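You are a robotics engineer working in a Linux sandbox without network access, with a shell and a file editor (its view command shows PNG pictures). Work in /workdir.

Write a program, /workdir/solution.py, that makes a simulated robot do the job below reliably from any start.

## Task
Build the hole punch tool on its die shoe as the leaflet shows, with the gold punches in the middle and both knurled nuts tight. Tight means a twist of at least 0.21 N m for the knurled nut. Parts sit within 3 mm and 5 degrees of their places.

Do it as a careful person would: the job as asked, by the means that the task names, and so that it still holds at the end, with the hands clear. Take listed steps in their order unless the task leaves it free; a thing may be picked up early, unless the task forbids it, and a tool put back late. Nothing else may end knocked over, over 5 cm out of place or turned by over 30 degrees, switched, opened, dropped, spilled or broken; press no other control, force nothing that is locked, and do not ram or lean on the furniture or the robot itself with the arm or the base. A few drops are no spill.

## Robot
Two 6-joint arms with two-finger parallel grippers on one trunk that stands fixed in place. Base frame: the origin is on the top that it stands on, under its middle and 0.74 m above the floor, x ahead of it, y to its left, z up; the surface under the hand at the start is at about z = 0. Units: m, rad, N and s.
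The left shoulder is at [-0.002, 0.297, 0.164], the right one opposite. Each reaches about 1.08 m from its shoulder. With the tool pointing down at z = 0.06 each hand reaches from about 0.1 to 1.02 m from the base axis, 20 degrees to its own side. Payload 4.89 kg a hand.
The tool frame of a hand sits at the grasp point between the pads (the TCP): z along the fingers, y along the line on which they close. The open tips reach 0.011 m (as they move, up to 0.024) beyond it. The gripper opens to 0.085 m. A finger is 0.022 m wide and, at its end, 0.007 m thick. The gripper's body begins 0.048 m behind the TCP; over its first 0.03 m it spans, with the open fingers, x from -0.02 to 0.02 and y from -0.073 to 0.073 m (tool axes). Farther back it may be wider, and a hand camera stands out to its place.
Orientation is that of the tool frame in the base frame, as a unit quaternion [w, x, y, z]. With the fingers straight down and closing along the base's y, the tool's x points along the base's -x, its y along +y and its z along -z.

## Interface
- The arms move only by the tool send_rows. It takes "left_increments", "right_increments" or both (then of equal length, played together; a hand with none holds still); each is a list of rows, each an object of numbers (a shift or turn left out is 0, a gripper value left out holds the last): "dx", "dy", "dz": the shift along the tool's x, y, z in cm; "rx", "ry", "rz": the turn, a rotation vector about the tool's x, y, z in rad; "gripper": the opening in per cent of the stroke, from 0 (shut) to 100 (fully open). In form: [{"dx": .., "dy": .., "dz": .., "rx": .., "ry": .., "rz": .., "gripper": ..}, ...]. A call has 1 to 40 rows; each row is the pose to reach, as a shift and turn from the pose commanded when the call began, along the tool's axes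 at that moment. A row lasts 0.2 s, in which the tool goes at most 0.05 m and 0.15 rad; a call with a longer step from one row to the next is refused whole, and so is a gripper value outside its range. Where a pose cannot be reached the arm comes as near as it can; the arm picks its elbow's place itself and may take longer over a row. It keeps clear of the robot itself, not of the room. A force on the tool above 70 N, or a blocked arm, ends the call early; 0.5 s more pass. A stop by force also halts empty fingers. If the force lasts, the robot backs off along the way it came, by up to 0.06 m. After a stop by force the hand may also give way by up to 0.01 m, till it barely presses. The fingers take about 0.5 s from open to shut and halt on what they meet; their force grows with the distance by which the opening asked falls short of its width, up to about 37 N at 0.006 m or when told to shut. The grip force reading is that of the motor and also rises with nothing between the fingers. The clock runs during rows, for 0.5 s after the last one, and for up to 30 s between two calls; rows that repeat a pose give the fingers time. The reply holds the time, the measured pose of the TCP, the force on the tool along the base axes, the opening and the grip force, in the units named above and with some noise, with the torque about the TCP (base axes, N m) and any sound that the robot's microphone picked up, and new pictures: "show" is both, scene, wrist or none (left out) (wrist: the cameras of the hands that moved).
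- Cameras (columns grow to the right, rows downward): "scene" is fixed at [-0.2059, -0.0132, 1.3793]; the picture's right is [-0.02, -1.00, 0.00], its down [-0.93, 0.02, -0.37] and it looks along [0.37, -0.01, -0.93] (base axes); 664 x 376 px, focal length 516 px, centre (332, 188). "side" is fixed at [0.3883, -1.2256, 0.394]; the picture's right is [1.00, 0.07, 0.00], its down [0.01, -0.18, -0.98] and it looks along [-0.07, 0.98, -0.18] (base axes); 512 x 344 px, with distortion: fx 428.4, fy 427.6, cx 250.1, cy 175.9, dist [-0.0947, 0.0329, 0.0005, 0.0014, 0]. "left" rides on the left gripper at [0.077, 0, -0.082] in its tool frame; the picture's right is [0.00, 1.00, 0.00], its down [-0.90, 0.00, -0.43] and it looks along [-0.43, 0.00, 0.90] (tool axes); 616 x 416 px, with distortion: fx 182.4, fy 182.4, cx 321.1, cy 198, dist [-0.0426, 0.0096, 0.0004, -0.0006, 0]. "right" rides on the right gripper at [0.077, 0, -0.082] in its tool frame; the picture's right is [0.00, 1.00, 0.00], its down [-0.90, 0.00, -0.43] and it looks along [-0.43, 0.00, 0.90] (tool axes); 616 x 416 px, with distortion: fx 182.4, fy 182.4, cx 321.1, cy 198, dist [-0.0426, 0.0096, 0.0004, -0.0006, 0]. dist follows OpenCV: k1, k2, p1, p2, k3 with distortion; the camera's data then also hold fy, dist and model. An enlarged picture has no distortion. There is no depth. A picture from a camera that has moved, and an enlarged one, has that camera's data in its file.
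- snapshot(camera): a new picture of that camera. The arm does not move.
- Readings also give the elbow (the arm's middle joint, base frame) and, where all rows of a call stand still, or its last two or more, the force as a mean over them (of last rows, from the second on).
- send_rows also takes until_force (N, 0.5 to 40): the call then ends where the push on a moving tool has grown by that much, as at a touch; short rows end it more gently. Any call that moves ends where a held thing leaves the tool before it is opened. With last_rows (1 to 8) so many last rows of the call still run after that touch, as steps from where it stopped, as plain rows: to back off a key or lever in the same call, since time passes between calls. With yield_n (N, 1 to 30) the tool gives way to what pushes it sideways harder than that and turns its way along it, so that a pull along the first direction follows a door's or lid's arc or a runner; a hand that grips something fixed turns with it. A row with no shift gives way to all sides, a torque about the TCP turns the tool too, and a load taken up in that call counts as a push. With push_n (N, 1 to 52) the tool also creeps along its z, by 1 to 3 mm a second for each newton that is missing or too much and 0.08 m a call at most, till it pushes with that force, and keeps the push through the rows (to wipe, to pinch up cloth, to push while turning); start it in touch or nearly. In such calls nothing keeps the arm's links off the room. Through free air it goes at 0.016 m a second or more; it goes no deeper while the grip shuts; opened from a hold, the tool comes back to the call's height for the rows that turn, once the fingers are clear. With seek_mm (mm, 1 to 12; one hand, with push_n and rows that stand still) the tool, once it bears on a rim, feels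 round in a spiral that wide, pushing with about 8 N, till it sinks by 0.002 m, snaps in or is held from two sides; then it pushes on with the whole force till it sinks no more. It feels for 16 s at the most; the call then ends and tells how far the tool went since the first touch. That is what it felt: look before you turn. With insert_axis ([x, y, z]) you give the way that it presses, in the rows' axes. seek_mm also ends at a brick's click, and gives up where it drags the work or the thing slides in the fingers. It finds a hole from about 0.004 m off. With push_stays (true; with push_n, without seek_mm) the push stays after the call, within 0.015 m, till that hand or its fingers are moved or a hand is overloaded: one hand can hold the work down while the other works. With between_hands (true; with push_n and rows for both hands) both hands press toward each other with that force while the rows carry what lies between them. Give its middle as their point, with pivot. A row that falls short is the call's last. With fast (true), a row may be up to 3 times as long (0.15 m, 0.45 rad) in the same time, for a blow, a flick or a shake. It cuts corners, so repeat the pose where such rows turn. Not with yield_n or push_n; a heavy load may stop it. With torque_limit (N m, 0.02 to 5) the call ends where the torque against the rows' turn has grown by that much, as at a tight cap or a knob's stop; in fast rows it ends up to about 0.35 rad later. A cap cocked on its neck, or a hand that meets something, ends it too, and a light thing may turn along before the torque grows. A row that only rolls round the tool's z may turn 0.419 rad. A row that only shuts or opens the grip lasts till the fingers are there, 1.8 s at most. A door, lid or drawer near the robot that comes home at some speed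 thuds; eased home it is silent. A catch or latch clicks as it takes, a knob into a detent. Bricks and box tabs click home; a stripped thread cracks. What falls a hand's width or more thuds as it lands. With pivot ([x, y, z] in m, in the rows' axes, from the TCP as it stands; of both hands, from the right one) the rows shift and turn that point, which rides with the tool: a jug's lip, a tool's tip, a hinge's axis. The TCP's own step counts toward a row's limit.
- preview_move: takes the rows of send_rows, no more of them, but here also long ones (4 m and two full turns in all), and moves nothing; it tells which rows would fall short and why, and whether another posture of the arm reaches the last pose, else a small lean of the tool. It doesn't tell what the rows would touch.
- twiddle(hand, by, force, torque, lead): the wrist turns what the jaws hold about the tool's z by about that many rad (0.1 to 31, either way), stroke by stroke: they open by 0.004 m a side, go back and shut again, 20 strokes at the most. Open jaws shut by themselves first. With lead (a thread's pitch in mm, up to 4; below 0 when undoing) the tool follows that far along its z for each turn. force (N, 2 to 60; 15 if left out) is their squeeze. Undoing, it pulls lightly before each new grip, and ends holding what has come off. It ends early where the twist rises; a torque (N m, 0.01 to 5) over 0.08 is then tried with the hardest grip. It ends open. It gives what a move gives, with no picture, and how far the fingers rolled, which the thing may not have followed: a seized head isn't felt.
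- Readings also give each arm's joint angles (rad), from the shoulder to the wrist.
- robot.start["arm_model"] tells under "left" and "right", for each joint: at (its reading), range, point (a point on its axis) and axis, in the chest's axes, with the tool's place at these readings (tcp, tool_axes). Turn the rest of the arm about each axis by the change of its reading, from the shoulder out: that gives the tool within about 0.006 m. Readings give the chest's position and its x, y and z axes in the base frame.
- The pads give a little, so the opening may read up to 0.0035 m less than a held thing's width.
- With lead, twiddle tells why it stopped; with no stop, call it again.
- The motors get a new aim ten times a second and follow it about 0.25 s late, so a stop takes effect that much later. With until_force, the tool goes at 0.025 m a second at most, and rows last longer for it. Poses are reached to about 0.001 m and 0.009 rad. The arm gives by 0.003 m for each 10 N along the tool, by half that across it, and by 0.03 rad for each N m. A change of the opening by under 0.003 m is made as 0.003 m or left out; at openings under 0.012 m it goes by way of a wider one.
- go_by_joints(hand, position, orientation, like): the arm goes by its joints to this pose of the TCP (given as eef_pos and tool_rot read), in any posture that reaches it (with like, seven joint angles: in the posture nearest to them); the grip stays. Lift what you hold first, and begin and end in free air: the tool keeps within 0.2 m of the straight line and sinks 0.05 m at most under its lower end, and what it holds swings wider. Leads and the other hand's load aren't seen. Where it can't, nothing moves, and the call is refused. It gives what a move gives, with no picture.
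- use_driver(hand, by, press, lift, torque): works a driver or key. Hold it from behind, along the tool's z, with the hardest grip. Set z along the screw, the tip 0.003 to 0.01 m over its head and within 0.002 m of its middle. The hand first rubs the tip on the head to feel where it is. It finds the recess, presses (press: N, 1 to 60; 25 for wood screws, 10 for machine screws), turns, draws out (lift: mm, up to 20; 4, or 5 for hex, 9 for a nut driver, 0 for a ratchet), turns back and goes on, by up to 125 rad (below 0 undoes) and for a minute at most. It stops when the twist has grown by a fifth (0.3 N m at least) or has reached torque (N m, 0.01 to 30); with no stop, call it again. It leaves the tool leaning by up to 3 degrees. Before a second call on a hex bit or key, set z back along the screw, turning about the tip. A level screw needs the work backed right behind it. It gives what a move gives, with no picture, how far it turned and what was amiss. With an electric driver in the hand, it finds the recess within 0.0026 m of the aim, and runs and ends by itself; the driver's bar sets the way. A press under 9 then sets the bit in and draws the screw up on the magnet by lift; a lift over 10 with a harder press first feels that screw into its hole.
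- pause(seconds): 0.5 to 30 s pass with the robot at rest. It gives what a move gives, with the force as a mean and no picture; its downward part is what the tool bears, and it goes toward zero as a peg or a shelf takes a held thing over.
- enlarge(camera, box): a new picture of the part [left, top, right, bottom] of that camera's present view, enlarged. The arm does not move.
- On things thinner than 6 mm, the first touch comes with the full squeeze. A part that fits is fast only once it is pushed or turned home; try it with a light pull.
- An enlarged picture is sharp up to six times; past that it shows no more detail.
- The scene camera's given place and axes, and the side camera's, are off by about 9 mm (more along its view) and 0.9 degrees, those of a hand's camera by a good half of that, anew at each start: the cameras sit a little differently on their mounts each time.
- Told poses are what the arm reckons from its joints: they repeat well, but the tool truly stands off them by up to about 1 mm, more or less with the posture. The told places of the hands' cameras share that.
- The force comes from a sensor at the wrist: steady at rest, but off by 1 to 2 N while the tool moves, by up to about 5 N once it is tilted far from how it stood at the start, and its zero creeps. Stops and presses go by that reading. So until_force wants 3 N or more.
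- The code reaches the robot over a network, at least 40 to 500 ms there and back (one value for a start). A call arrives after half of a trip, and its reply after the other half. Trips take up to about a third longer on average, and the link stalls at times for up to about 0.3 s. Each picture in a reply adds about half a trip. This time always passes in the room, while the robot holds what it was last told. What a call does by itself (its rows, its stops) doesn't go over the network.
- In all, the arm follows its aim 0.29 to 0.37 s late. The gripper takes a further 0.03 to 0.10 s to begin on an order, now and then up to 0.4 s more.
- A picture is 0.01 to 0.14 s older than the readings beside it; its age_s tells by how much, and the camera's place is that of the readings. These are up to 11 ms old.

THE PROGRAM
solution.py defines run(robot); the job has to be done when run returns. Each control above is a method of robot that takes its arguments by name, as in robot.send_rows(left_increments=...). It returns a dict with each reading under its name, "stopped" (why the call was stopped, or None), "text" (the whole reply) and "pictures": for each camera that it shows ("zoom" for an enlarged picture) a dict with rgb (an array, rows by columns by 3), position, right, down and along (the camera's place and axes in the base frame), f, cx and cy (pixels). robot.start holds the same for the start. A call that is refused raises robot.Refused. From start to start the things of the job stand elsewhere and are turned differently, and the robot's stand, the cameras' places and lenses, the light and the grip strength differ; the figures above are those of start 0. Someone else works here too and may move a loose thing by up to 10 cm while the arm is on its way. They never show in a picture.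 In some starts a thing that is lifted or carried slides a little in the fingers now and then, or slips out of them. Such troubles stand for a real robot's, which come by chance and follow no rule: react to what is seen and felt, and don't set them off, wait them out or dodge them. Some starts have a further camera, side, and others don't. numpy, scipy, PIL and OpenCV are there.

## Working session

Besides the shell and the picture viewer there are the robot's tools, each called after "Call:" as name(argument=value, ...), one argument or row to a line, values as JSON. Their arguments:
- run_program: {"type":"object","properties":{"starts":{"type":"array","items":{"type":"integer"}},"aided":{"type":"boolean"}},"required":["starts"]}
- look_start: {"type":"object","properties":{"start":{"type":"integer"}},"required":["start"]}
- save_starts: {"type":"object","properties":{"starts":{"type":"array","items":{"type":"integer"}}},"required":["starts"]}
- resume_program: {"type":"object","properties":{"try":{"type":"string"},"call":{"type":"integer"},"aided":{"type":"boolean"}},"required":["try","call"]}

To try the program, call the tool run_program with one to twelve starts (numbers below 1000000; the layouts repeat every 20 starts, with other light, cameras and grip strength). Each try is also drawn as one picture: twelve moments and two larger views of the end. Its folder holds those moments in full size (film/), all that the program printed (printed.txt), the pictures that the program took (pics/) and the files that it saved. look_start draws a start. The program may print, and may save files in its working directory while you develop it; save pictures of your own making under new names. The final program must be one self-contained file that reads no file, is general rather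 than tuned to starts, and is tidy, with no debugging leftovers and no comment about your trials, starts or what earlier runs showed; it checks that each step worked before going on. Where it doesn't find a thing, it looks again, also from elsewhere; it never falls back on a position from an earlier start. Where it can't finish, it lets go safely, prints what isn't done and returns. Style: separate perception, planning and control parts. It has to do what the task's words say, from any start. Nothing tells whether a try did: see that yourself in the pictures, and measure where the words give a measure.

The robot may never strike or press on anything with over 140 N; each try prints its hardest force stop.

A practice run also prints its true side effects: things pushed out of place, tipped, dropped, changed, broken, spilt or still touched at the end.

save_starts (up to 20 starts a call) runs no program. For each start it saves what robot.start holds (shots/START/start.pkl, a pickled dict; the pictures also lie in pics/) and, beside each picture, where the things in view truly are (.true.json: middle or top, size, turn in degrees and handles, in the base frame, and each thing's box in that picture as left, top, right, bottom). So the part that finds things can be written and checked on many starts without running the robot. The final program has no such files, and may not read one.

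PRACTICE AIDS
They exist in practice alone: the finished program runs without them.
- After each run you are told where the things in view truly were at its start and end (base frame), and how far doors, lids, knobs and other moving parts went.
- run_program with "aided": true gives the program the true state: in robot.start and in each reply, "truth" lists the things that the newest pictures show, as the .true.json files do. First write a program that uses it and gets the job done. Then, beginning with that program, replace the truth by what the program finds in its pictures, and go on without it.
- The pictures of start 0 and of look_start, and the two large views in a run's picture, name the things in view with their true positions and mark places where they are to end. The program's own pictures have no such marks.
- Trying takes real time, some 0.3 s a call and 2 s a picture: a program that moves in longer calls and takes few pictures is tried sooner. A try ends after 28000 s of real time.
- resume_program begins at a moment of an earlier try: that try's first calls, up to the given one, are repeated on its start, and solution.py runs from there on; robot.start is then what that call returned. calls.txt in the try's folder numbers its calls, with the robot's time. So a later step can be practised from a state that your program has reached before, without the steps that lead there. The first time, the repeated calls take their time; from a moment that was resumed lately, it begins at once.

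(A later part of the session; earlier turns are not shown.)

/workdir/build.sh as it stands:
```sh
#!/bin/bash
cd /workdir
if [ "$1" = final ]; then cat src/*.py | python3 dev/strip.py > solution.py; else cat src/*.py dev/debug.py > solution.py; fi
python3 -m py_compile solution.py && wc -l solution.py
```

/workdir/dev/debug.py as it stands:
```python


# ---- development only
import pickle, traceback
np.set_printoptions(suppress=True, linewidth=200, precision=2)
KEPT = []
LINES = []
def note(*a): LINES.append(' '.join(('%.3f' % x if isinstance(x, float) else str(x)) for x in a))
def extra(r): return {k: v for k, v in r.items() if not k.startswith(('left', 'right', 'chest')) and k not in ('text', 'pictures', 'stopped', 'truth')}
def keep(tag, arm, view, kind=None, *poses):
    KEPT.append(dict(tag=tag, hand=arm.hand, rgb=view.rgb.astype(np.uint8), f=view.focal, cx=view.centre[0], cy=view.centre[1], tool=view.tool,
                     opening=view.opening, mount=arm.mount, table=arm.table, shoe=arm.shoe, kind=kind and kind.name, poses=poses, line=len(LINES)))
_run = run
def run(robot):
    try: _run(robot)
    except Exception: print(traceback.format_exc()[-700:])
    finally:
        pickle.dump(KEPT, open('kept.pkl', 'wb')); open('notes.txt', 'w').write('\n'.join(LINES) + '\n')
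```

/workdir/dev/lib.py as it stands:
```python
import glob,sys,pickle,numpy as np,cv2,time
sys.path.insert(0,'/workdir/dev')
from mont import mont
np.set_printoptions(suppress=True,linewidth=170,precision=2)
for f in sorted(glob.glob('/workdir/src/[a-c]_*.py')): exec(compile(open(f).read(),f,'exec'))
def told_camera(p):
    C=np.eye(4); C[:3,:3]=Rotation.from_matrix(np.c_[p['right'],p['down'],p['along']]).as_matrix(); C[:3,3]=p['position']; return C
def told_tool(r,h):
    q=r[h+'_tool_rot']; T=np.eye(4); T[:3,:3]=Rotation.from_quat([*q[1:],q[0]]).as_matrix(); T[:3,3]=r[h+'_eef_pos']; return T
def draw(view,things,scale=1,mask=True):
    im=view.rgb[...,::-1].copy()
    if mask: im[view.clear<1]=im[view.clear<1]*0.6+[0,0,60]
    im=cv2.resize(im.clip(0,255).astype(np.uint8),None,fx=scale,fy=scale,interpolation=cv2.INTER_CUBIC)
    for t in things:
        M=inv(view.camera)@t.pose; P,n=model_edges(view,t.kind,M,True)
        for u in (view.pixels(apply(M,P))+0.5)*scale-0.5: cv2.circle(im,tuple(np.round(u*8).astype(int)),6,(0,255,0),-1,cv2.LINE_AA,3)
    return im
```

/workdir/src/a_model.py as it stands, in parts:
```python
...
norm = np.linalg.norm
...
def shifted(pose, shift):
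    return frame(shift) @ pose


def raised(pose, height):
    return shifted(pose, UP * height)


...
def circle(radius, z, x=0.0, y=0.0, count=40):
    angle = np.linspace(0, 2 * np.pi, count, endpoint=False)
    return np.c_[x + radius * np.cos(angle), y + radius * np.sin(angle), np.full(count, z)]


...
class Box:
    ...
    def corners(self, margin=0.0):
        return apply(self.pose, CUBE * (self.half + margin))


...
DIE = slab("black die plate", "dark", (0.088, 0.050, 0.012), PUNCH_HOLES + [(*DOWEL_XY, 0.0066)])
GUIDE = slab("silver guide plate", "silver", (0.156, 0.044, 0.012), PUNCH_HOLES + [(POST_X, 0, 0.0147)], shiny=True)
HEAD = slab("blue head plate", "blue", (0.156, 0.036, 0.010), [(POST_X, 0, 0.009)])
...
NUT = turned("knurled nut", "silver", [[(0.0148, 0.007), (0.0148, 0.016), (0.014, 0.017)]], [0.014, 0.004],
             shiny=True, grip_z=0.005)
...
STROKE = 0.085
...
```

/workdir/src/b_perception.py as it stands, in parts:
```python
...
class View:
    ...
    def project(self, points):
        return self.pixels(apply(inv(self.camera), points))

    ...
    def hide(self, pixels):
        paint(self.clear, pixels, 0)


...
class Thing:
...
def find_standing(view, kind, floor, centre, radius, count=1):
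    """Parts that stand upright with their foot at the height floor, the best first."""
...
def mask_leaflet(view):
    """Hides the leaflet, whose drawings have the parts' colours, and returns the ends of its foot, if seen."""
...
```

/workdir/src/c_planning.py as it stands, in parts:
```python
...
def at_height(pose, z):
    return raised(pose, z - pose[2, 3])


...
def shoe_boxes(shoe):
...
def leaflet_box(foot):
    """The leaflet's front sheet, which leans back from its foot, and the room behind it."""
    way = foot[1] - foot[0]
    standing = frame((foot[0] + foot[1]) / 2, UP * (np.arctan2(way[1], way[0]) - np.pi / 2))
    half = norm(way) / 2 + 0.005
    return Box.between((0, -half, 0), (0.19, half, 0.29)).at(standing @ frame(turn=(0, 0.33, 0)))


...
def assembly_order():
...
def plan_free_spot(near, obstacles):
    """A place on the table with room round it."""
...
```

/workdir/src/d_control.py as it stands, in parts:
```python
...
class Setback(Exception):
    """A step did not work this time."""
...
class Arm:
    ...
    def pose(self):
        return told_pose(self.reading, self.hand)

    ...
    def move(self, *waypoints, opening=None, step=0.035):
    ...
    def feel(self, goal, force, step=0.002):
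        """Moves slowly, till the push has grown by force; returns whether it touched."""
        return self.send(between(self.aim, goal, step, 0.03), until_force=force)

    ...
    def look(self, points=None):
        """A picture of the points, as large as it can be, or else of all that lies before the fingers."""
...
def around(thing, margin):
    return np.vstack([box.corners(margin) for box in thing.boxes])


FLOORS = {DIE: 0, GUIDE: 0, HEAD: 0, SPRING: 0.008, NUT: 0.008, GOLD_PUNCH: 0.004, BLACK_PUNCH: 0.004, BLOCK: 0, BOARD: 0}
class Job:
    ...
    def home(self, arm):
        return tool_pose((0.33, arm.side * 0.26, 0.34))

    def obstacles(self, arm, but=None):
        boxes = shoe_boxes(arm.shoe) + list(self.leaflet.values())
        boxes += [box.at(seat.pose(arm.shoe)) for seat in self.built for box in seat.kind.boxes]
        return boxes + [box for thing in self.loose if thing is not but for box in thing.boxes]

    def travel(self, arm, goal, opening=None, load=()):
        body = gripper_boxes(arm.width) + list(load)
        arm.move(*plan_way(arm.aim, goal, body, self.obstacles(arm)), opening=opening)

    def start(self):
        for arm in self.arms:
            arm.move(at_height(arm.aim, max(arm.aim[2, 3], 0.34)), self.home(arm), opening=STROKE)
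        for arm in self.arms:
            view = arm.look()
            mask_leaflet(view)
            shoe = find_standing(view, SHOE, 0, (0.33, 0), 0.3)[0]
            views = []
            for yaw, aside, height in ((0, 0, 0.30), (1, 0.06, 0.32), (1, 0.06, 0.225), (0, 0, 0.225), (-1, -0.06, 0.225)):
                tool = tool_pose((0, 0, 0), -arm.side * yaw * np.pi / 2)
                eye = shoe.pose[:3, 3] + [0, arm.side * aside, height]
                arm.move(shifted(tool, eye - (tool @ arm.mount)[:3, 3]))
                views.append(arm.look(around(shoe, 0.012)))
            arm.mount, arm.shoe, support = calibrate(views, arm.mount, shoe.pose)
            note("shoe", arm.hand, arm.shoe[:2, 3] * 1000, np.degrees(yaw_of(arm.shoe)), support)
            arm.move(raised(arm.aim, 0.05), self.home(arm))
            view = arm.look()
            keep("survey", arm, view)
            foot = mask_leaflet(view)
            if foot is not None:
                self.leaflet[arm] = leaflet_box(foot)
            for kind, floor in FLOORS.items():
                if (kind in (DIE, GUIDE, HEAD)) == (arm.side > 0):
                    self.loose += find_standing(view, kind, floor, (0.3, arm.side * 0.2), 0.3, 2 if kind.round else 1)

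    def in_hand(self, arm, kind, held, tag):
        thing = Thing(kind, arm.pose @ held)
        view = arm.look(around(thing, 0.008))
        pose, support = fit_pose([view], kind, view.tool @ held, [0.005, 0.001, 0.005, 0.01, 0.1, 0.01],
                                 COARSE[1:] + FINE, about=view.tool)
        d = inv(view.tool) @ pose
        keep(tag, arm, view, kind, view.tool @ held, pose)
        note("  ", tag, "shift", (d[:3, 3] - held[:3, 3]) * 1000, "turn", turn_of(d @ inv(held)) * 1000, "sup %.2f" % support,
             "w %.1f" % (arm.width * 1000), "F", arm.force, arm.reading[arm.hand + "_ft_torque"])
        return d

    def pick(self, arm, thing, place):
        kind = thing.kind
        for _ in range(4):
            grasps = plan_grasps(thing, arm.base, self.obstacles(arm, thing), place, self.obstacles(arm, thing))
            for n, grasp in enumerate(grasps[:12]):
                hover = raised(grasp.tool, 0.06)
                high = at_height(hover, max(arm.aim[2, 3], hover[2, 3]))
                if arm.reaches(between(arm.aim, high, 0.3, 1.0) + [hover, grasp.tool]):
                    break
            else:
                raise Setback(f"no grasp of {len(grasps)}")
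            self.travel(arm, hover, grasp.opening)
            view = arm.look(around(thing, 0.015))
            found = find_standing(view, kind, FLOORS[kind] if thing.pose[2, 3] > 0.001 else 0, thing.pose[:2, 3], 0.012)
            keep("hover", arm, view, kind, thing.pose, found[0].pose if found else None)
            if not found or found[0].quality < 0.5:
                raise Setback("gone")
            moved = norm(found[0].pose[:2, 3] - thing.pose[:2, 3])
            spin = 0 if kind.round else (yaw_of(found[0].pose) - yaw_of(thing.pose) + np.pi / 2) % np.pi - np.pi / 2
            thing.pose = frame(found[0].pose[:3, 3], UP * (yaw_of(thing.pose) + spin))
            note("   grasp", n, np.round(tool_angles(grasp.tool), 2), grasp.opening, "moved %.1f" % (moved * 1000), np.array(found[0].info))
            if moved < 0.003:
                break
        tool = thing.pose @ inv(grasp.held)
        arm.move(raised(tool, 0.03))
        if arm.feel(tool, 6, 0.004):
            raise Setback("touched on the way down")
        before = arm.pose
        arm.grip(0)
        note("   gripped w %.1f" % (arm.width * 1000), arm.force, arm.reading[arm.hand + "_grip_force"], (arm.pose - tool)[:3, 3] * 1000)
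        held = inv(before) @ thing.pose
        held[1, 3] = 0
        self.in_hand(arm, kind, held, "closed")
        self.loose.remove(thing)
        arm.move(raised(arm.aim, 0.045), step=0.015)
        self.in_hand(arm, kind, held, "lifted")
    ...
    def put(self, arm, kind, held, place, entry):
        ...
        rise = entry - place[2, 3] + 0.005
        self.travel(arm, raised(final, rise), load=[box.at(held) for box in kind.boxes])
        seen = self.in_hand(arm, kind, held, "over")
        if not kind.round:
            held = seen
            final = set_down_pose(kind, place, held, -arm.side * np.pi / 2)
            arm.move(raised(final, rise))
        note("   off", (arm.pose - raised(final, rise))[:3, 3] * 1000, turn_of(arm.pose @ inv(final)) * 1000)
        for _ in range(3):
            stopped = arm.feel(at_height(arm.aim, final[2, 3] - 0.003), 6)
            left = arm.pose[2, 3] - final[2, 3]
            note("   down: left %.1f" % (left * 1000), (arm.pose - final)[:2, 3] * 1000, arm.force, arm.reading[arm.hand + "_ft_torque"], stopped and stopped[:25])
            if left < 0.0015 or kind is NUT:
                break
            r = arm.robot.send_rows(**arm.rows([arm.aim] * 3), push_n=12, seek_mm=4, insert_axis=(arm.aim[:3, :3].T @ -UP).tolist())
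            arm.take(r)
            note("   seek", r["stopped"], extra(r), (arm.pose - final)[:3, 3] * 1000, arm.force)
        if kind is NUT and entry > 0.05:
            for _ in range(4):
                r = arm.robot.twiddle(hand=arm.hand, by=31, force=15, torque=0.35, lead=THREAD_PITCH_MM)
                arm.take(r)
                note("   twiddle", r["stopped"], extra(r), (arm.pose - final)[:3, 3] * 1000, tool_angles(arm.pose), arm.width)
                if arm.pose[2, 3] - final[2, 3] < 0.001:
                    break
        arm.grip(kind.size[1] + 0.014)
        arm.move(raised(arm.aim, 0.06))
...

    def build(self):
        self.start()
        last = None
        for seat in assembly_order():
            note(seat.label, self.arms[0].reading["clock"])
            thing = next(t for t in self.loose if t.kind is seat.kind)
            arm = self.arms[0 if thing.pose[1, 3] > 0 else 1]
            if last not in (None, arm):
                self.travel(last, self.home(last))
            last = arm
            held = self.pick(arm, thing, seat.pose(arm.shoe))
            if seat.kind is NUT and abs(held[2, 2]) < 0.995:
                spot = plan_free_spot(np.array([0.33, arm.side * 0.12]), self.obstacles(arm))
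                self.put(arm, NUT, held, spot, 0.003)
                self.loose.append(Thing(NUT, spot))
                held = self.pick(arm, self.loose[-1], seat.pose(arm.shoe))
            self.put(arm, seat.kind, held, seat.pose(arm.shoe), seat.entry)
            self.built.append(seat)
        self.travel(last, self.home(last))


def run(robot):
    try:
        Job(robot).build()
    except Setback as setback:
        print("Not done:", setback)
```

```bash
cd /workdir && tail -n +11 runs/009_start0/notes.txt; python3 dev/show.py 009 7:
```

```text
   seek None {'clock': 88.3, 'the left tool went since the first touch': [-0.0004, -0.0011, -0.002]} [-0.12 -1.75 -1.44] [-2.8  1.7  4.2]
   down: left -1.4 [-0.12 -1.85] [ 0.5  0.  -2. ] [-0.04, 0.02, -0.06] stopped in row 1 (left ha
right spring 92.700
   grasp 0 [ 1.57  0.   -0.  ] 0.048 moved 0.3 [0.72 0.89 0.92 1.  ]
   gripped w 22.4 [0.4 0.1 1.6] 37.400 [ 0.58 -0.01  0.44]
   closed shift [-2.1   0.09  1.74] turn [ -0.06 -36.89  -0.08] sup 0.87 w 22.4 F [0.4 0.1 1.6] [-0.01, 0.01, 0.01]
   lifted shift [-1.52 -0.3   1.49] turn [  0.38 -30.57  -0.07] sup 0.85 w 22.4 F [ 0.2 -0.1 -0.4] [0.02, 0.02, 0.0]
   over shift [-1.07 -0.25  1.09] turn [  0.4  -25.4   -0.01] sup 0.80 w 22.4 F [-0.2 -0.3  0.6] [0.04, -0.04, 0.01]
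   off [-0.08 -0.18 -0.1 ] [ 0.   -0.    2.83]
   down: left 0.2 [ 0.32 -0.08] [1. 0. 1.] [0.02, 0.15, 0.0] stopped in row 2 (right h
left spring 98.000
   grasp 0 [ 1.57  0.   -0.  ] 0.048 moved 0.4 [0.72 0.88 0.92 1.  ]
   gripped w 22.4 [ 0.1 -0.7  0.5] 36.400 [ 0.21 -0.13 -0.06]
   closed shift [-1.82  0.11  1.67] turn [ -0.14 -35.03  -0.03] sup 0.87 w 22.4 F [ 0.1 -0.7  0.5] [0.09, 0.02, 0.02]
   lifted shift [-1.44 -0.21  1.49] turn [  1.18 -31.63   0.03] sup 0.89 w 22.4 F [-0.3  0.2 -0.7] [-0.03, -0.05, 0.0]
   over shift [-1.85  0.22  1.7 ] turn [ -0.73 -34.69  -0.11] sup 0.96 w 22.4 F [-0.1  0.6 -0.1] [-0.08, -0.02, 0.01]
   off [0.32 0.45 0.4 ] [0.   2.83 2.83]
   down: left 0.3 [-0.18  0.05] [ 0.2 -0.1  1.3] [0.06, 0.01, 0.0] stopped in row 2 (right h
guide plate 98.000
   grasp 0 [-1.92  0.   -0.  ] 0.068 moved 0.7 [0.89 1.   0.92 1.  ]
   gripped w 43.9 [-0.1 -0.1  0.3] 36.400 [ 0.05 -0.38  0.54]
   closed shift [0.01 0.95 1.87] turn [-0.36 73.25 21.  ] sup 0.21 w 43.9 F [-0.1 -0.1  0.3] [0.08, -0.03, 0.07]
   lifted shift [-3.1   0.7   1.02] turn [  -1.   -141.31   -0.97] sup 0.23 w 43.9 F [ 0.6  0.4 -1.9] [-0.1, 0.11, -0.01]
   over shift [-2.37 -0.06  0.53] turn [  0.05 -86.75   3.43] sup 0.39 w 43.9 F [-0.6 -0.7  3. ] [0.09, 0.01, 0.07]
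   off [ 0.56  0.06 -0.23] [-0.32 -5.01  0.46]
   down: left -4.0 [-0.04 -0.14] [ 0.4 -2.9 -1.2] [0.01, 0.04, 0.0] None
right gold punch 187.300
   grasp 0 [ 1.57  0.   -0.  ] 0.038 moved 1.6 [0.93 0.92 1.   1.  ]
   gripped w 13.9 [-0.1  0.   1. ] 36.600 [-0.04 -0.62  0.28]
   closed shift [ 0.41  0.23 -0.41] turn [-0.43  9.14  0.01] sup 0.60 w 13.9 F [-0.1  0.   1. ] [-0.01, -0.01, 0.0]
   lifted shift [-0.68  0.29 -0.11] turn [ -1.3  -12.05  -0.01] sup 1.00 w 13.9 F [-0.1  0.  -0.7] [0.01, -0.01, -0.01]
   over shift [-0.12  0.31 -0.35] turn [-2.09 -2.4  -0.03] sup 0.93 w 13.9 F [0.5 0.3 0.7] [-0.04, 0.07, 0.0]
   off [ 0.48  0.23 -0.5 ] [ 1.41  1.41 -1.41]
   down: left -3.3 [0.58 0.03] [ 0.4 -0.1  0.8] [0.03, 0.06, 0.0] None
left gold punch 192.700
```

View /workdir/pics/m.png

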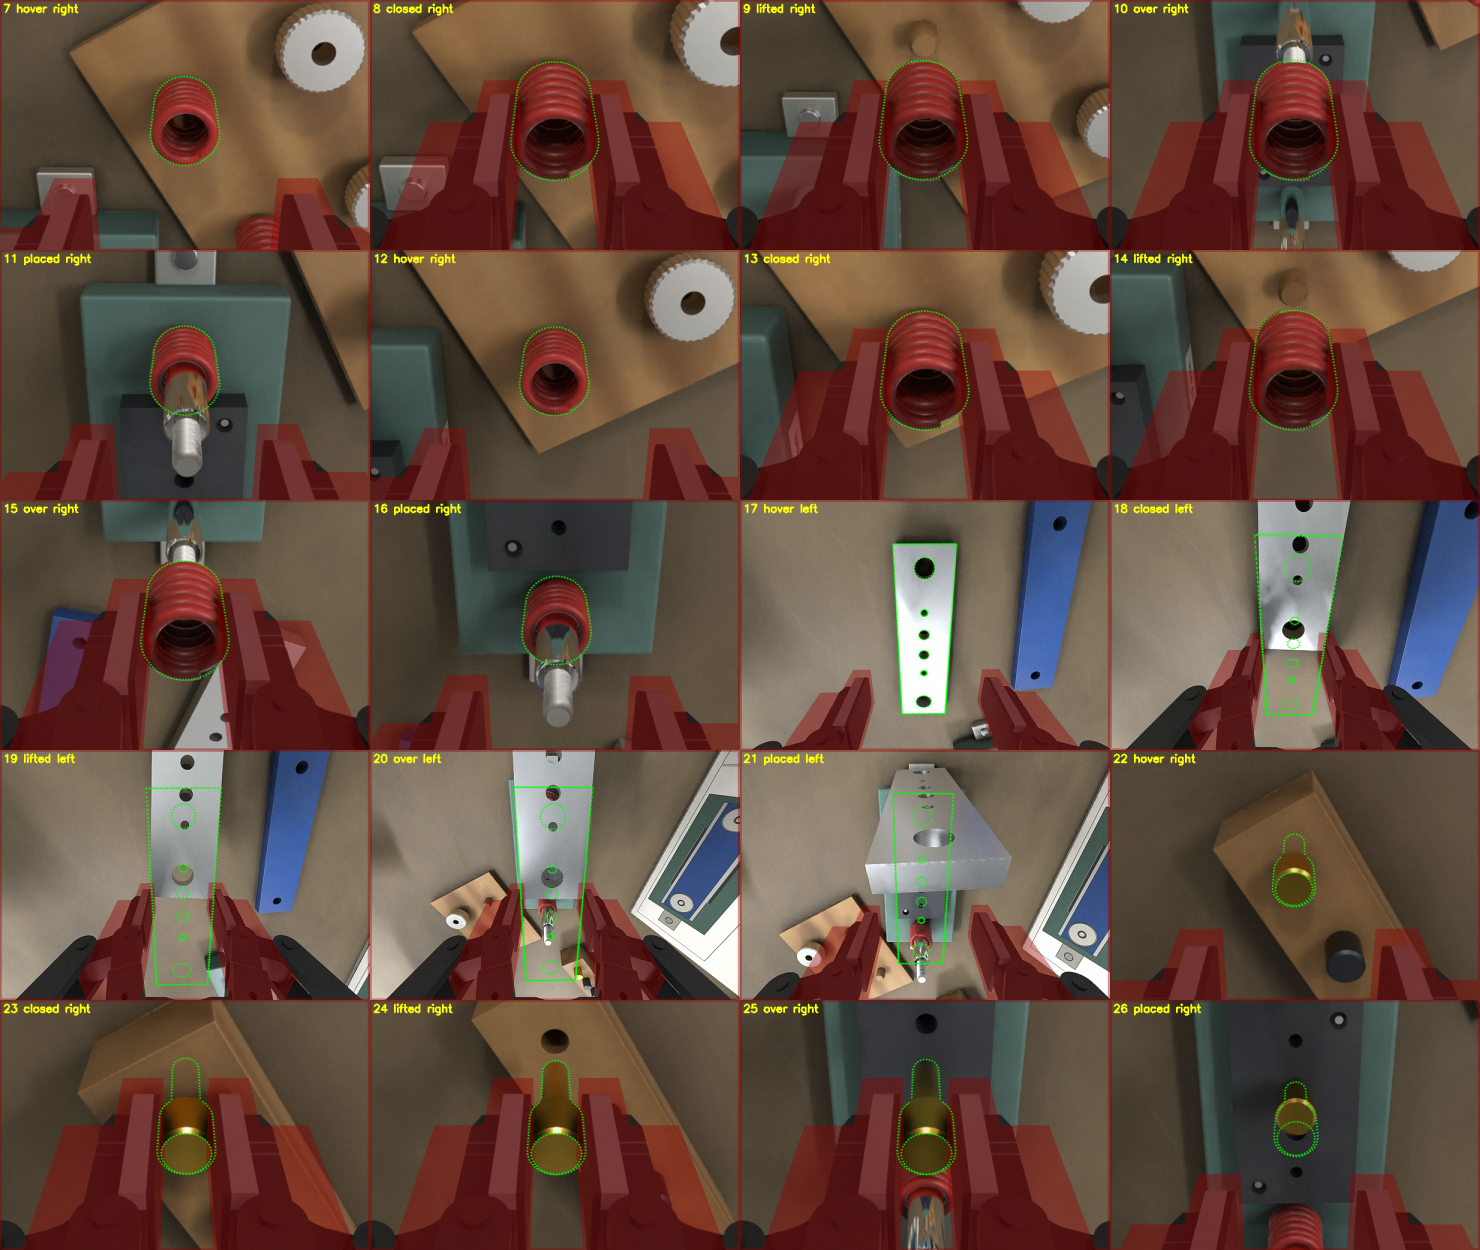

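```bash
cd /workdir && head -11 runs/009_start0/notes.txt
sed -n 20,50p runs/009_start0/calls.txt | tr '\n' ';'
```

```text
shoe left [330.37  20.1 ] -90.243 0.961
shoe right [330.94  19.99] -90.004 0.975
die plate 26.300
   grasp 0 [-1.31  0.   -0.  ] 0.074 moved 1.9 [0.95 0.95 0.96 1.  ]
   gripped w 50.2 [-0.3  0.7  0.5] 36.600 [-0.3  -0.34  0.05]
   closed shift [-0.07  0.19 -0.5 ] turn [-1.67  6.58  2.12] sup 0.98 w 50.2 F [-0.3  0.7  0.5] [-0.11, 0.0, 0.02]
   lifted shift [ 0.04  0.14 -0.67] turn [0.48 9.13 3.95] sup 1.00 w 50.2 F [ 0.5 -0.2 -3.7] [0.02, 0.08, -0.01]
   over shift [ 0.03  0.16 -0.66] turn [-0.58  9.09  3.56] sup 0.94 w 50.2 F [ 0.2 -0.1 -3.3] [-0.01, 0.04, 0.01]
   off [0.28 0.45 0.46] [ 0.63  2.58 -4.39]
   down: left 8.4 [-0.12 -0.25] [-0.3 -2.5 -3.3] [0.01, 0.03, -0.04] stopped in row 6 (left ha
   seek None {'clock': 88.3, 'the left tool went since the first touch': [-0.0004, -0.0011, -0.002]} [-0.12 -1.75 -1.44] [-2.8  1.7  4.2]
20 34.7 s enlarge;21 36.4 s send_rows;22 36.5 s enlarge;23 40.2 s send_rows;24 40.4 s enlarge;25 44.1 s send_rows;26 44.3 s enlarge;27 48.5 s send_rows;28 48.7 s enlarge;29 49.7 s preview_move;30 54.9 s send_rows;31 55.1 s enlarge;32 56.4 s send_rows;33 58.8 s send_rows;34 60.6 s send_rows;35 60.8 s enlarge;36 62.5 s send_rows;37 62.7 s enlarge;38 66.3 s send_rows;39 66.5 s enlarge;40 67.8 s send_rows;41 69.7 s send_rows;42 88.3 s send_rows;43 89.6 s send_rows;44 91.3 s send_rows;45 92.7 s send_rows;46 92.9 s enlarge;47 98.0 s send_rows;48 98.3 s preview_move;49 103.7 s send_rows;50 103.9 s enlarge;
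```

```bash
cd /workdir && tail -n +52 runs/005_start0/printed.txt | cut -c1-100 | head -70; tail -32 runs/005_start0/solution.py
```

```text
rz 42.0 [0.2901, 0.2921, 0.2433] [0.002, -0.04, 0.999, -0.001] [0.0, 0.2, 0.8] 0.0851 0.0 None
rz 43.0 [0.2901, 0.2921, 0.2433] [0.002, -0.04, 0.999, -0.001] [-0.1, -0.1, 0.9] 0.0851 0.1 None
rz 44.0 [0.2901, 0.2921, 0.2432] [0.002, -0.036, 0.999, -0.001] [0.1, 0.4, 0.8] 0.0851 0.1 None
rz 45.0 [0.2901, 0.2921, 0.2433] [0.002, -0.036, 0.999, -0.001] [-0.1, 0.3, 0.9] 0.0851 0.0 None
rz 46.0 [0.2901, 0.2921, 0.2432] [0.002, -0.036, 0.999, -0.001] [0.2, 0.4, 0.9] 0.0851 0.1 None
rz 47.0 [0.2901, 0.2921, 0.2433] [0.002, -0.036, 0.999, -0.001] [-0.1, 0.4, 0.9] 0.0851 0.1 None
rz 48.0 [0.2901, 0.2921, 0.2432] [0.002, -0.031, 1.0, -0.001] [0.1, 0.2, 0.9] 0.0851 0.1 None
rx 49.0 [0.2901, 0.2921, 0.2432] [0.002, -0.031, 1.0, -0.001] [-0.2, 0.4, 0.9] 0.0851 0.0 None
rx 50.0 [0.2901, 0.2921, 0.2432] [0.002, -0.031, 1.0, -0.001] [-0.2, 0.2, 0.7] 0.0851 0.0 None
rx 51.0 [0.2901, 0.2921, 0.2432] [0.002, -0.031, 1.0, -0.001] [0.1, 0.2, 1.0] 0.0851 0.1 None
rx 51.9 [0.2902, 0.2923, 0.2432] [0.001, -0.031, 0.999, -0.005] [0.4, 0.3, 0.4] 0.0851 0.0 None
rx 52.9 [0.2901, 0.2922, 0.2432] [0.001, -0.031, 0.999, -0.005] [0.3, 0.3, 0.4] 0.0851 0.1 None
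rx 53.9 [0.2901, 0.2922, 0.2432] [0.001, -0.031, 0.999, -0.005] [0.4, 0.3, 0.6] 0.0851 0.0 None
rx 54.9 [0.2901, 0.2922, 0.2432] [0.001, -0.031, 0.999, -0.005] [0.3, 0.2, 0.4] 0.0851 0.0 None
rx 55.9 [0.2901, 0.2922, 0.2432] [0.001, -0.031, 0.999, -0.005] [0.3, 0.3, 0.5] 0.0851 0.0 None
rx 56.9 [0.2901, 0.2923, 0.2432] [0.001, -0.031, 0.999, -0.009] [0.0, 0.4, 0.4] 0.0851 0.1 None
rx 57.9 [0.2901, 0.2923, 0.2432] [0.001, -0.031, 0.999, -0.009] [-0.1, 0.3, 0.5] 0.0851 0.0 None
rx 58.9 [0.2902, 0.2923, 0.2432] [0.001, -0.031, 0.999, -0.009] [0.1, 0.5, 0.8] 0.0851 0.0 None
rx 59.9 [0.2902, 0.2923, 0.2432] [0.001, -0.031, 0.999, -0.009] [-0.1, 0.2, 0.6] 0.0851 0.0 None
left t 62.5 err mm [ -3.2  29.2 -67.2] mrad [   4.3  -12.9 -530.8] None [-0.082, -0.855, 0.0, 2.679,
touch 100 66.3 [0.2292, 0.2968, 0.0723] [0.002, 0.495, 0.869, -0.005] [0.3, 0.1, 0.6] 0.0851 0.0 Non
clock: 66.3
left_eef_pos: [0.2292, 0.2968, 0.0723]
left_tool_rot: [0.002, 0.495, 0.869, -0.005]
left_contact_force: [0.3, 0.1, 0.6]
left_ft_torque: [-0.01, 0.06, 0.0]
left_width: 0.0851
left_grip_force: 0.0
left_joint angles: [-0.082, -0.799, 0.0, 2.751, 1.95, 1.56, -1.121]
left_elbow: [-0.243, 0.388, 0.4601]
right_eef_pos: [0.3003, -0.3492, 0.2499]
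right_tool_rot: [0.001, -0.001, 1.0, 0.0]
right_contact_force: [0.3, 0.3, -0.5]
right_ft_torque: [-0.05, 0.05, 0.0]
right_width: 0.0145
right_grip_force: 0.1
right_joint angles: [-0.278, -0.721, 0.0, 2.271, 1.55, 1.571, -0.279]
right_elbow: [-0.2081, -0.3361, 0.4829]
left joints allow a turn about the tool's z of: [0.0, -0.349]
chest position: [0.0, -0.0, 0.164]
chest axes: [[1.0, 0.0, 0.0], [0.0, 1.0, 0.0], [0.0, 0.0, 1.0]]
   pause 67.5 [0.2293, 0.2968, 0.0724] [0.002, 0.495, 0.869, -0.005] [0.4, -0.1, 0.5] 0.0851 0.2 Non
   still 68.9 [0.2293, 0.2968, 0.0724] [0.002, 0.495, 0.869, -0.005] [0.1, 0.0, 0.5] 0.0851 0.1 None
   +1 70.3 [0.2293, 0.297, 0.0714] [0.002, 0.496, 0.868, -0.005] [0.2, -0.1, 0.7] 0.0851 0.1 None
left t 71.9 err mm [ -3.3  27.1 -33.3] mrad [   4.3  -10.  -486.9] None [-0.084, -0.805, 0.0, 2.763,
touch 75 73.3 [0.2262, 0.2967, 0.0666] [0.002, 0.516, 0.857, -0.005] [0.3, -0.1, 0.2] 0.0644 0.0 Non
   pause 74.5 [0.2262, 0.2967, 0.0666] [0.002, 0.516, 0.857, -0.005] [0.4, 0.0, 0.1] 0.0644 0.1 None
   still 75.9 [0.2262, 0.2967, 0.0666] [0.002, 0.516, 0.857, -0.005] [0.3, -0.2, 0.2] 0.0644 0.3 Non
   +1 77.3 [0.2262, 0.2967, 0.0666] [0.002, 0.516, 0.857, -0.005] [0.4, 0.0, 0.2] 0.0644 0.1 None
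left t 78.3 err mm [ -3.3  26.2 -31.6] mrad [   4.3  -10.  -486.9] None [-0.084, -0.805, 0.0, 2.768,
touch 59 79.5 [0.2262, 0.2967, 0.0666] [0.002, 0.516, 0.857, -0.005] [0.5, -0.1, 0.3] 0.0505 0.0 Non
   pause 80.6 [0.2262, 0.2967, 0.0666] [0.002, 0.516, 0.857, -0.005] [0.4, 0.2, 0.2] 0.0505 0.0 None
   still 82.0 [0.2262, 0.2967, 0.0666] [0.002, 0.516, 0.857, -0.005] [0.4, 0.1, 0.2] 0.0505 0.1 None
   +1 83.4 [0.2262, 0.2967, 0.0666] [0.002, 0.516, 0.857, -0.005] [0.5, 0.0, 0.3] 0.0505 0.0 None
left t 85.0 err mm [ -3.3  26.2 -31.6] mrad [   4.3  -10.  -486.9] None [-0.084, -0.805, 0.0, 2.768,
touch 42 86.2 [0.2262, 0.2967, 0.0666] [0.002, 0.516, 0.857, -0.005] [0.4, 0.0, 0.0] 0.0363 0.1 None
   pause 87.4 [0.2262, 0.2967, 0.0666] [0.002, 0.516, 0.857, -0.005] [0.6, -0.1, 0.0] 0.0363 0.0 Non
   still 88.8 [0.2262, 0.2967, 0.0666] [0.002, 0.516, 0.857, -0.005] [0.5, 0.0, 0.2] 0.0363 0.1 None
   +1 90.2 [0.2262, 0.2967, 0.0666] [0.002, 0.516, 0.857, -0.005] [0.4, 0.0, 0.1] 0.0363 0.1 None
left t 91.2 err mm [ -3.3  26.2 -31.6] mrad [   4.3  -10.  -486.9] None [-0.084, -0.805, 0.0, 2.768,
touch 28 92.4 [0.2262, 0.2967, 0.0666] [0.002, 0.516, 0.857, -0.005] [0.4, -0.1, 0.0] 0.0244 0.0 Non
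   pause 93.6 [0.2262, 0.2967, 0.0666] [0.002, 0.516, 0.857, -0.005] [0.4, -0.1, 0.5] 0.0244 0.1 Non
   still 95.0 [0.2262, 0.2967, 0.0666] [0.002, 0.516, 0.857, -0.005] [0.5, 0.0, 0.2] 0.0244 0.0 None
   +1 96.4 [0.2262, 0.2967, 0.0666] [0.002, 0.516, 0.857, -0.005] [0.3, -0.1, 0.2] 0.0244 0.0 None
left t 97.4 err mm [ -3.3  26.2 -31.6] mrad [   4.3  -10.  -486.9] None [-0.084, -0.805, 0.0, 2.768,
touch 16 98.6 [0.2262, 0.2967, 0.0666] [0.002, 0.516, 0.857, -0.005] [0.3, 0.0, 0.2] 0.0132 0.0 None
   pause 99.8 [0.2262, 0.2967, 0.0666] [0.002, 0.516, 0.857, -0.005] [0.5, -0.3, 0.2] 0.0132 0.0 Non
   still 101.2 [0.2262, 0.2967, 0.0666] [0.002, 0.516, 0.857, -0.005] [0.4, 0.0, 0.1] 0.0132 0.0 Non
   +1 102.5 [0.2262, 0.2967, 0.0666] [0.002, 0.516, 0.857, -0.005] [0.4, 0.1, 0.0] 0.0132 0.1 None
left t 104.2 err mm [ -3.3  26.2 -31.6] mrad [   4.3  -10.  -486.9] None [-0.084, -0.805, 0.0, 2.768
def show(tag,r,h='left'):
    print(tag,r['clock'],r[h+'_eef_pos'],r[h+'_tool_rot'],r[h+'_contact_force'],r[h+'_width'],r[h+'_grip_force'],r['stopped'])
def run(robot):
    L=Arm(robot,'left'); R=Arm(robot,'right')
    rng=np.random.default_rng(0)
    L.go(down([0.3,0.3,0.3],0))
    R.go(down([0.33,-0.25,0.3],0))
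    R.go(down([0.25,-0.2,0.16],0))
    for yaw,g in ((0,100),(np.pi/2,100),(np.pi/2,45),(np.pi/2,17)):
        R.go(down([0.25,-0.2,0.16],yaw),grip=g,hold=4)
        robot.enlarge(camera='side',box=[130,30,310,200])
    R.go(down([0.3,-0.35,0.25],0))
    for i in range(6):
        p=np.array([0.3,0.3,0.25])+rng.uniform(-0.01,0.01,3); T=down(p,rng.uniform(-0.3,0.3)); q=Rot.from_matrix(T[:3,:3]).as_quat()[[3,0,1,2]]
        r=robot.go_by_joints(hand='left',position=p.tolist(),orientation=q.tolist(),like=L.last['left_joint angles']); L.last=r
        print(p.round(4),q.round(4)); show('gbj',r)
        r=robot.send_rows(left_increments=[{'dz':1.0}]*2); show('  then',r); L.last=r
    print(r['text'])
    for i in range(12):
        r=robot.send_rows(left_increments=[{'rz':0.002}]); show('rz',r)
    for i in range(12):
        r=robot.send_rows(left_increments=[{'rx':0.002}]); show('rx',r)
    L.last=r
    for g in (100,75,59,42,28,16,0):
        L.go(down([0.2,0.3,0.035],-np.pi/2),grip=g,hold=4)
        r=robot.send_rows(left_increments=[{'dz':0.2*i} for i in range(1,16)],until_force=4); show('touch %d'%g,r)
        if g==100: print(r['text'])
        r=robot.pause(seconds=0.5); show('   pause',r)
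        r=robot.send_rows(left_increments=[{'dz':0}]*3); show('   still',r)
        r=robot.send_rows(left_increments=[{'dz':0.1}]*3); show('   +1',r)
        L.last=r
    L.go(down([0.2,0.3,0.2],-np.pi/2))
```

```bash
cd /workdir && python3 - <<'E'
s=open('src/d_control.py').read()
i=s.index("            view = arm.look()\n            keep(\"survey\""); j=s.index("    def in_hand(")
s=s[:i]+'''            self.survey(arm)

    def survey(self, arm):
        self.travel(arm, self.home(arm), STROKE)
        view = arm.look()
        keep("survey", arm, view)
        foot = mask_leaflet(view)
        if foot is not None:
            self.leaflet[arm] = leaflet_box(foot)
        for box in shoe_boxes(arm.shoe):
            view.hide(view.project(box.corners(0.002)))
        view.hide(view.project(np.vstack([circle(0.085, z, *arm.base[:2]) for z in (0, 0.12)])))
        mine = [kind for kind in FLOORS if (kind in (DIE, GUIDE, HEAD)) == (arm.side > 0)]
        self.loose = [thing for thing in self.loose if thing.kind not in mine]
        for kind in mine:
            count = (2 if kind.round else 1) - sum(seat.kind is kind for seat in self.built)
            if count:
                found = find_standing(view, kind, FLOORS[kind], (0.3, arm.side * 0.2), 0.35, count)
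                note("   survey", kind.name, [(t.pose[:2, 3] * 1000, round(t.quality, 2)) for t in found])
                self.loose += [t for t in found if t.quality > 0.4]

'''+s[j:]
s=s.replace('''        arm.move(raised(tool, 0.03))
        if arm.feel(tool, 6, 0.004):
            raise Setback("touched on the way down")
''','''        if arm.feel(tool, 6, 0.005):
            raise Setback("touched on the way down")
        view = arm.look(around(thing, 0.015))
        found = find_standing(view, kind, thing.pose[2, 3], thing.pose[:2, 3], 0.006)
        keep("open", arm, view, kind, thing.pose, found[0].pose if found else None)
        note("   open", found and ((found[0].pose - thing.pose)[:2, 3] * 1000, np.array(found[0].info)))
        if not found or found[0].quality < 0.4 or norm((found[0].pose - thing.pose)[:2, 3]) > 0.004:
            raise Setback("it has moved")
''')
i=s.index("        for _ in range(3):\n            stopped = arm.feel"); j=s.index("        if kind is NUT and entry")
s=s[:i]+'''        for _ in range(4):
            stopped = arm.feel(at_height(arm.aim, final[2, 3] - 0.005), 10 if kind is not NUT else 5)
            left = arm.pose[2, 3] - final[2, 3]
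            note("   down: left %.1f" % (left * 1000), (arm.pose - final)[:2, 3] * 1000, arm.force, arm.reading[arm.hand + "_ft_torque"], stopped and stopped[:25])
            if left < 0.0012 or kind is NUT:
                break
            push = arm.force * [1, 1, 0]
            if norm(push) > 1.2:
                arm.move(shifted(arm.aim, push / norm(push) * 0.0007))
        else:
            self.in_hand(arm, kind, held, "stuck")
            raise RuntimeError("stuck")
'''+s[j:]
i=s.index("    def build(self):"); j=s.index("def run(robot)")
s=s[:i]+'''    def step(self, seat):
        thing = next((t for t in self.loose if t.kind is seat.kind), None)
        if thing is None:
            raise RuntimeError("not seen")
        arm = self.arms[0 if thing.pose[1, 3] > 0 else 1]
        if self.last not in (None, arm):
            self.travel(self.last, self.home(self.last))
        self.last = arm
        held = self.pick(arm, thing, seat.pose(arm.shoe))
        if seat.kind is NUT and abs(held[2, 2]) < 0.995:
            spot = plan_free_spot(np.array([0.33, arm.side * 0.12]), self.obstacles(arm))
            self.put(arm, NUT, held, spot, 0.003)
            self.loose.append(Thing(NUT, spot))
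            held = self.pick(arm, self.loose[-1], seat.pose(arm.shoe))
        self.put(arm, seat.kind, held, seat.pose(arm.shoe), seat.entry)
        self.built.append(seat)

    def build(self):
        self.last = None
        self.start()
        for seat in assembly_order():
            for attempt in range(3):
                note(seat.label, max(a.reading["clock"] for a in self.arms))
                try:
                    self.step(seat)
                    break
                except Setback as setback:
                    note("SETBACK", setback, self.last.pose[:3, 3], self.last.width, extra(self.last.reading))
                    print(seat.label, setback)
                    keep("setback", self.last, self.last.look())
                    self.last.move(raised(self.last.aim, 0.06))
                    self.survey(self.last)
            else:
                raise Setback(seat.label)
        self.travel(self.last, self.home(self.last))


'''+s[j:]
open('src/d_control.py','w').write(s)
E
./build.sh
```

```text
974 solution.py
```

Call:
run_program(
  starts=[0,1],
)

```text
start 0: the program ran to its end; ended at 204 s after 113 calls; force stops 0; side effects: ds punch2 is still touched; picture: runs/010_start0/film.png
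truly, at the start (base frame, m): black die plate middle [0.174, 0.135, 0.006], turned -75.0 degrees; silver guide plate middle [0.304, 0.244, 0.006], turned -110.0 degrees; blue head plate middle [0.405, 0.237, 0.005], turned -104.0 degrees; thin black punch middle [0.402, -0.221, 0.024], turned -60.0 degrees; thick gold punch middle [0.439, -0.283, 0.024], turned -60.0 degrees; thick gold punch middle [0.384, -0.19, 0.024], turned -60.0 degrees; thin black punch middle [0.42, -0.252, 0.024], turned -60.0 degrees; red die spring middle [0.244, -0.057, 0.023], turned -61.0 degrees; red die spring middle [0.279, -0.12, 0.023], turned -61.0 degrees; knurled nut middle [0.197, -0.083, 0.017], turned -61.0 degrees; knurled nut middle [0.231, -0.146, 0.017], turned -61.0 degrees; leaflet middle [0.604, 0.099, 0.133], turned -102.0 degrees; punch block middle [0.411, -0.236, 0.015], turned -60.0 degrees
truly, at the end (base frame, m): black die plate middle [0.33, 0.02, 0.026], turned -90.0 degrees; silver guide plate middle [0.33, 0.02, 0.056], turned -90.0 degrees; blue head plate middle [0.405, 0.237, 0.005], turned -104.0 degrees; thin black punch middle [0.403, -0.221, 0.024], turned -60.0 degrees; thick gold punch middle [0.439, -0.283, 0.024], turned -60.0 degrees; thick gold punch middle [0.333, 0.01, 0.082], turned -59.0 degrees; thin black punch middle [0.421, -0.252, 0.024], turned -60.0 degrees; red die spring middle [0.331, 0.081, 0.035], turned -69.0 degrees; red die spring middle [0.331, -0.043, 0.035], turned -67.0 degrees; knurled nut middle [0.197, -0.083, 0.017], turned -61.0 degrees; knurled nut middle [0.231, -0.146, 0.017], turned -61.0 degrees; parts board middle [0.239, -0.101, 0.011], turned -61.0 degrees; punch block middle [0.412, -0.236, 0.015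], turned -60.0 degrees; leaflet middle [0.604, 0.099, 0.133], turned -102.0 degrees
Traceback (most recent call last):
  File "solution.py", line 971, in run
    try: _run(robot)
         ~~~~^^^^^^^
  File "solution.py", line 954, in run
    Job(robot).build()
    ~~~~~~~~~~~~~~~~^^
  File "solution.py", line 939, in build
    self.step(seat)
    ~~~~~~~~~^^^^^^
  File "solution.py", line 929, in step
    self.put(arm, seat.kind, held, seat.pose(arm.shoe), seat.entry)
    ~~~~~~~~^^^^^^^^^^^^^^^^^^^^^^^^^^^^^^^^^^^^^^^^^^^^^^^^^^^^^^^
  File "solution.py", line 902, in put
    raise RuntimeError("stuck")
RuntimeError: stuck

start 1: the program ran to its end; ended at 156 s after 80 calls; force stops 0; side effects: ds spring0 is still touched; picture: runs/010_start1/film.png
truly, at the start (base frame, m): black die plate middle [0.215, 0.185, 0.006], turned -106.0 degrees; silver guide plate middle [0.32, 0.259, 0.006], turned -99.0 degrees; blue head plate middle [0.486, 0.267, 0.005], turned -82.0 degrees; thin black punch middle [0.367, -0.165, 0.024], turned -89.0 degrees; thick gold punch middle [0.367, -0.237, 0.024], turned -89.0 degrees; thick gold punch middle [0.366, -0.129, 0.024], turned -89.0 degrees; thin black punch middle [0.367, -0.201, 0.024], turned -89.0 degrees; red die spring middle [0.244, -0.203, 0.023], turned -64.0 degrees; red die spring middle [0.276, -0.267, 0.023], turned -64.0 degrees; knurled nut middle [0.195, -0.227, 0.017], turned -64.0 degrees; knurled nut middle [0.227, -0.291, 0.017], turned -64.0 degrees; leaflet middle [0.586, -0.111, 0.133], turned -91.0 degrees; punch block middle [0.367, -0.183, 0.015], turned -89.0 degrees
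truly, at the end (base frame, m): black die plate middle [0.33, 0.02, 0.026], turned -90.0 degrees; silver guide plate middle [0.32, 0.259, 0.006], turned -99.0 degrees; blue head plate middle [0.486, 0.267, 0.005], turned -82.0 degrees; thin black punch middle [0.367, -0.165, 0.024], turned -89.0 degrees; thick gold punch middle [0.367, -0.237, 0.024], turned -89.0 degrees; thick gold punch middle [0.366, -0.129, 0.024], turned -89.0 degrees; thin black punch middle [0.367, -0.201, 0.024], turned -89.0 degrees; red die spring middle [0.33, 0.081, 0.035], turned -67.0 degrees; red die spring middle [0.331, -0.041, 0.035], turned -67.0 degrees; knurled nut middle [0.195, -0.227, 0.017], turned -64.0 degrees; knurled nut middle [0.227, -0.291, 0.017], turned -64.0 degrees; punch block middle [0.367, -0.183, 0.015], turned -89.0 degrees; leaflet middle [0.586, -0.111, 0.133], turned -91.0 degrees; parts board middle [0.237, -0.247, 0.011], turned -64.0 degrees
Traceback (most recent call last):
  File "solution.py", line 971, in run
    try: _run(robot)
         ~~~~^^^^^^^
  File "solution.py", line 954, in run
    Job(robot).build()
    ~~~~~~~~~~~~~~~~^^
  File "solution.py", line 939, in build
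    self.step(seat)
    ~~~~~~~~~^^^^^^
  File "solution.py", line 929, in step
    self.put(arm, seat.kind, held, seat.pose(arm.shoe), seat.entry)
    ~~~~~~~~^^^^^^^^^^^^^^^^^^^^^^^^^^^^^^^^^^^^^^^^^^^^^^^^^^^^^^^
  File "solution.py", line 902, in put
    raise RuntimeError("stuck")
RuntimeError: stuck
```

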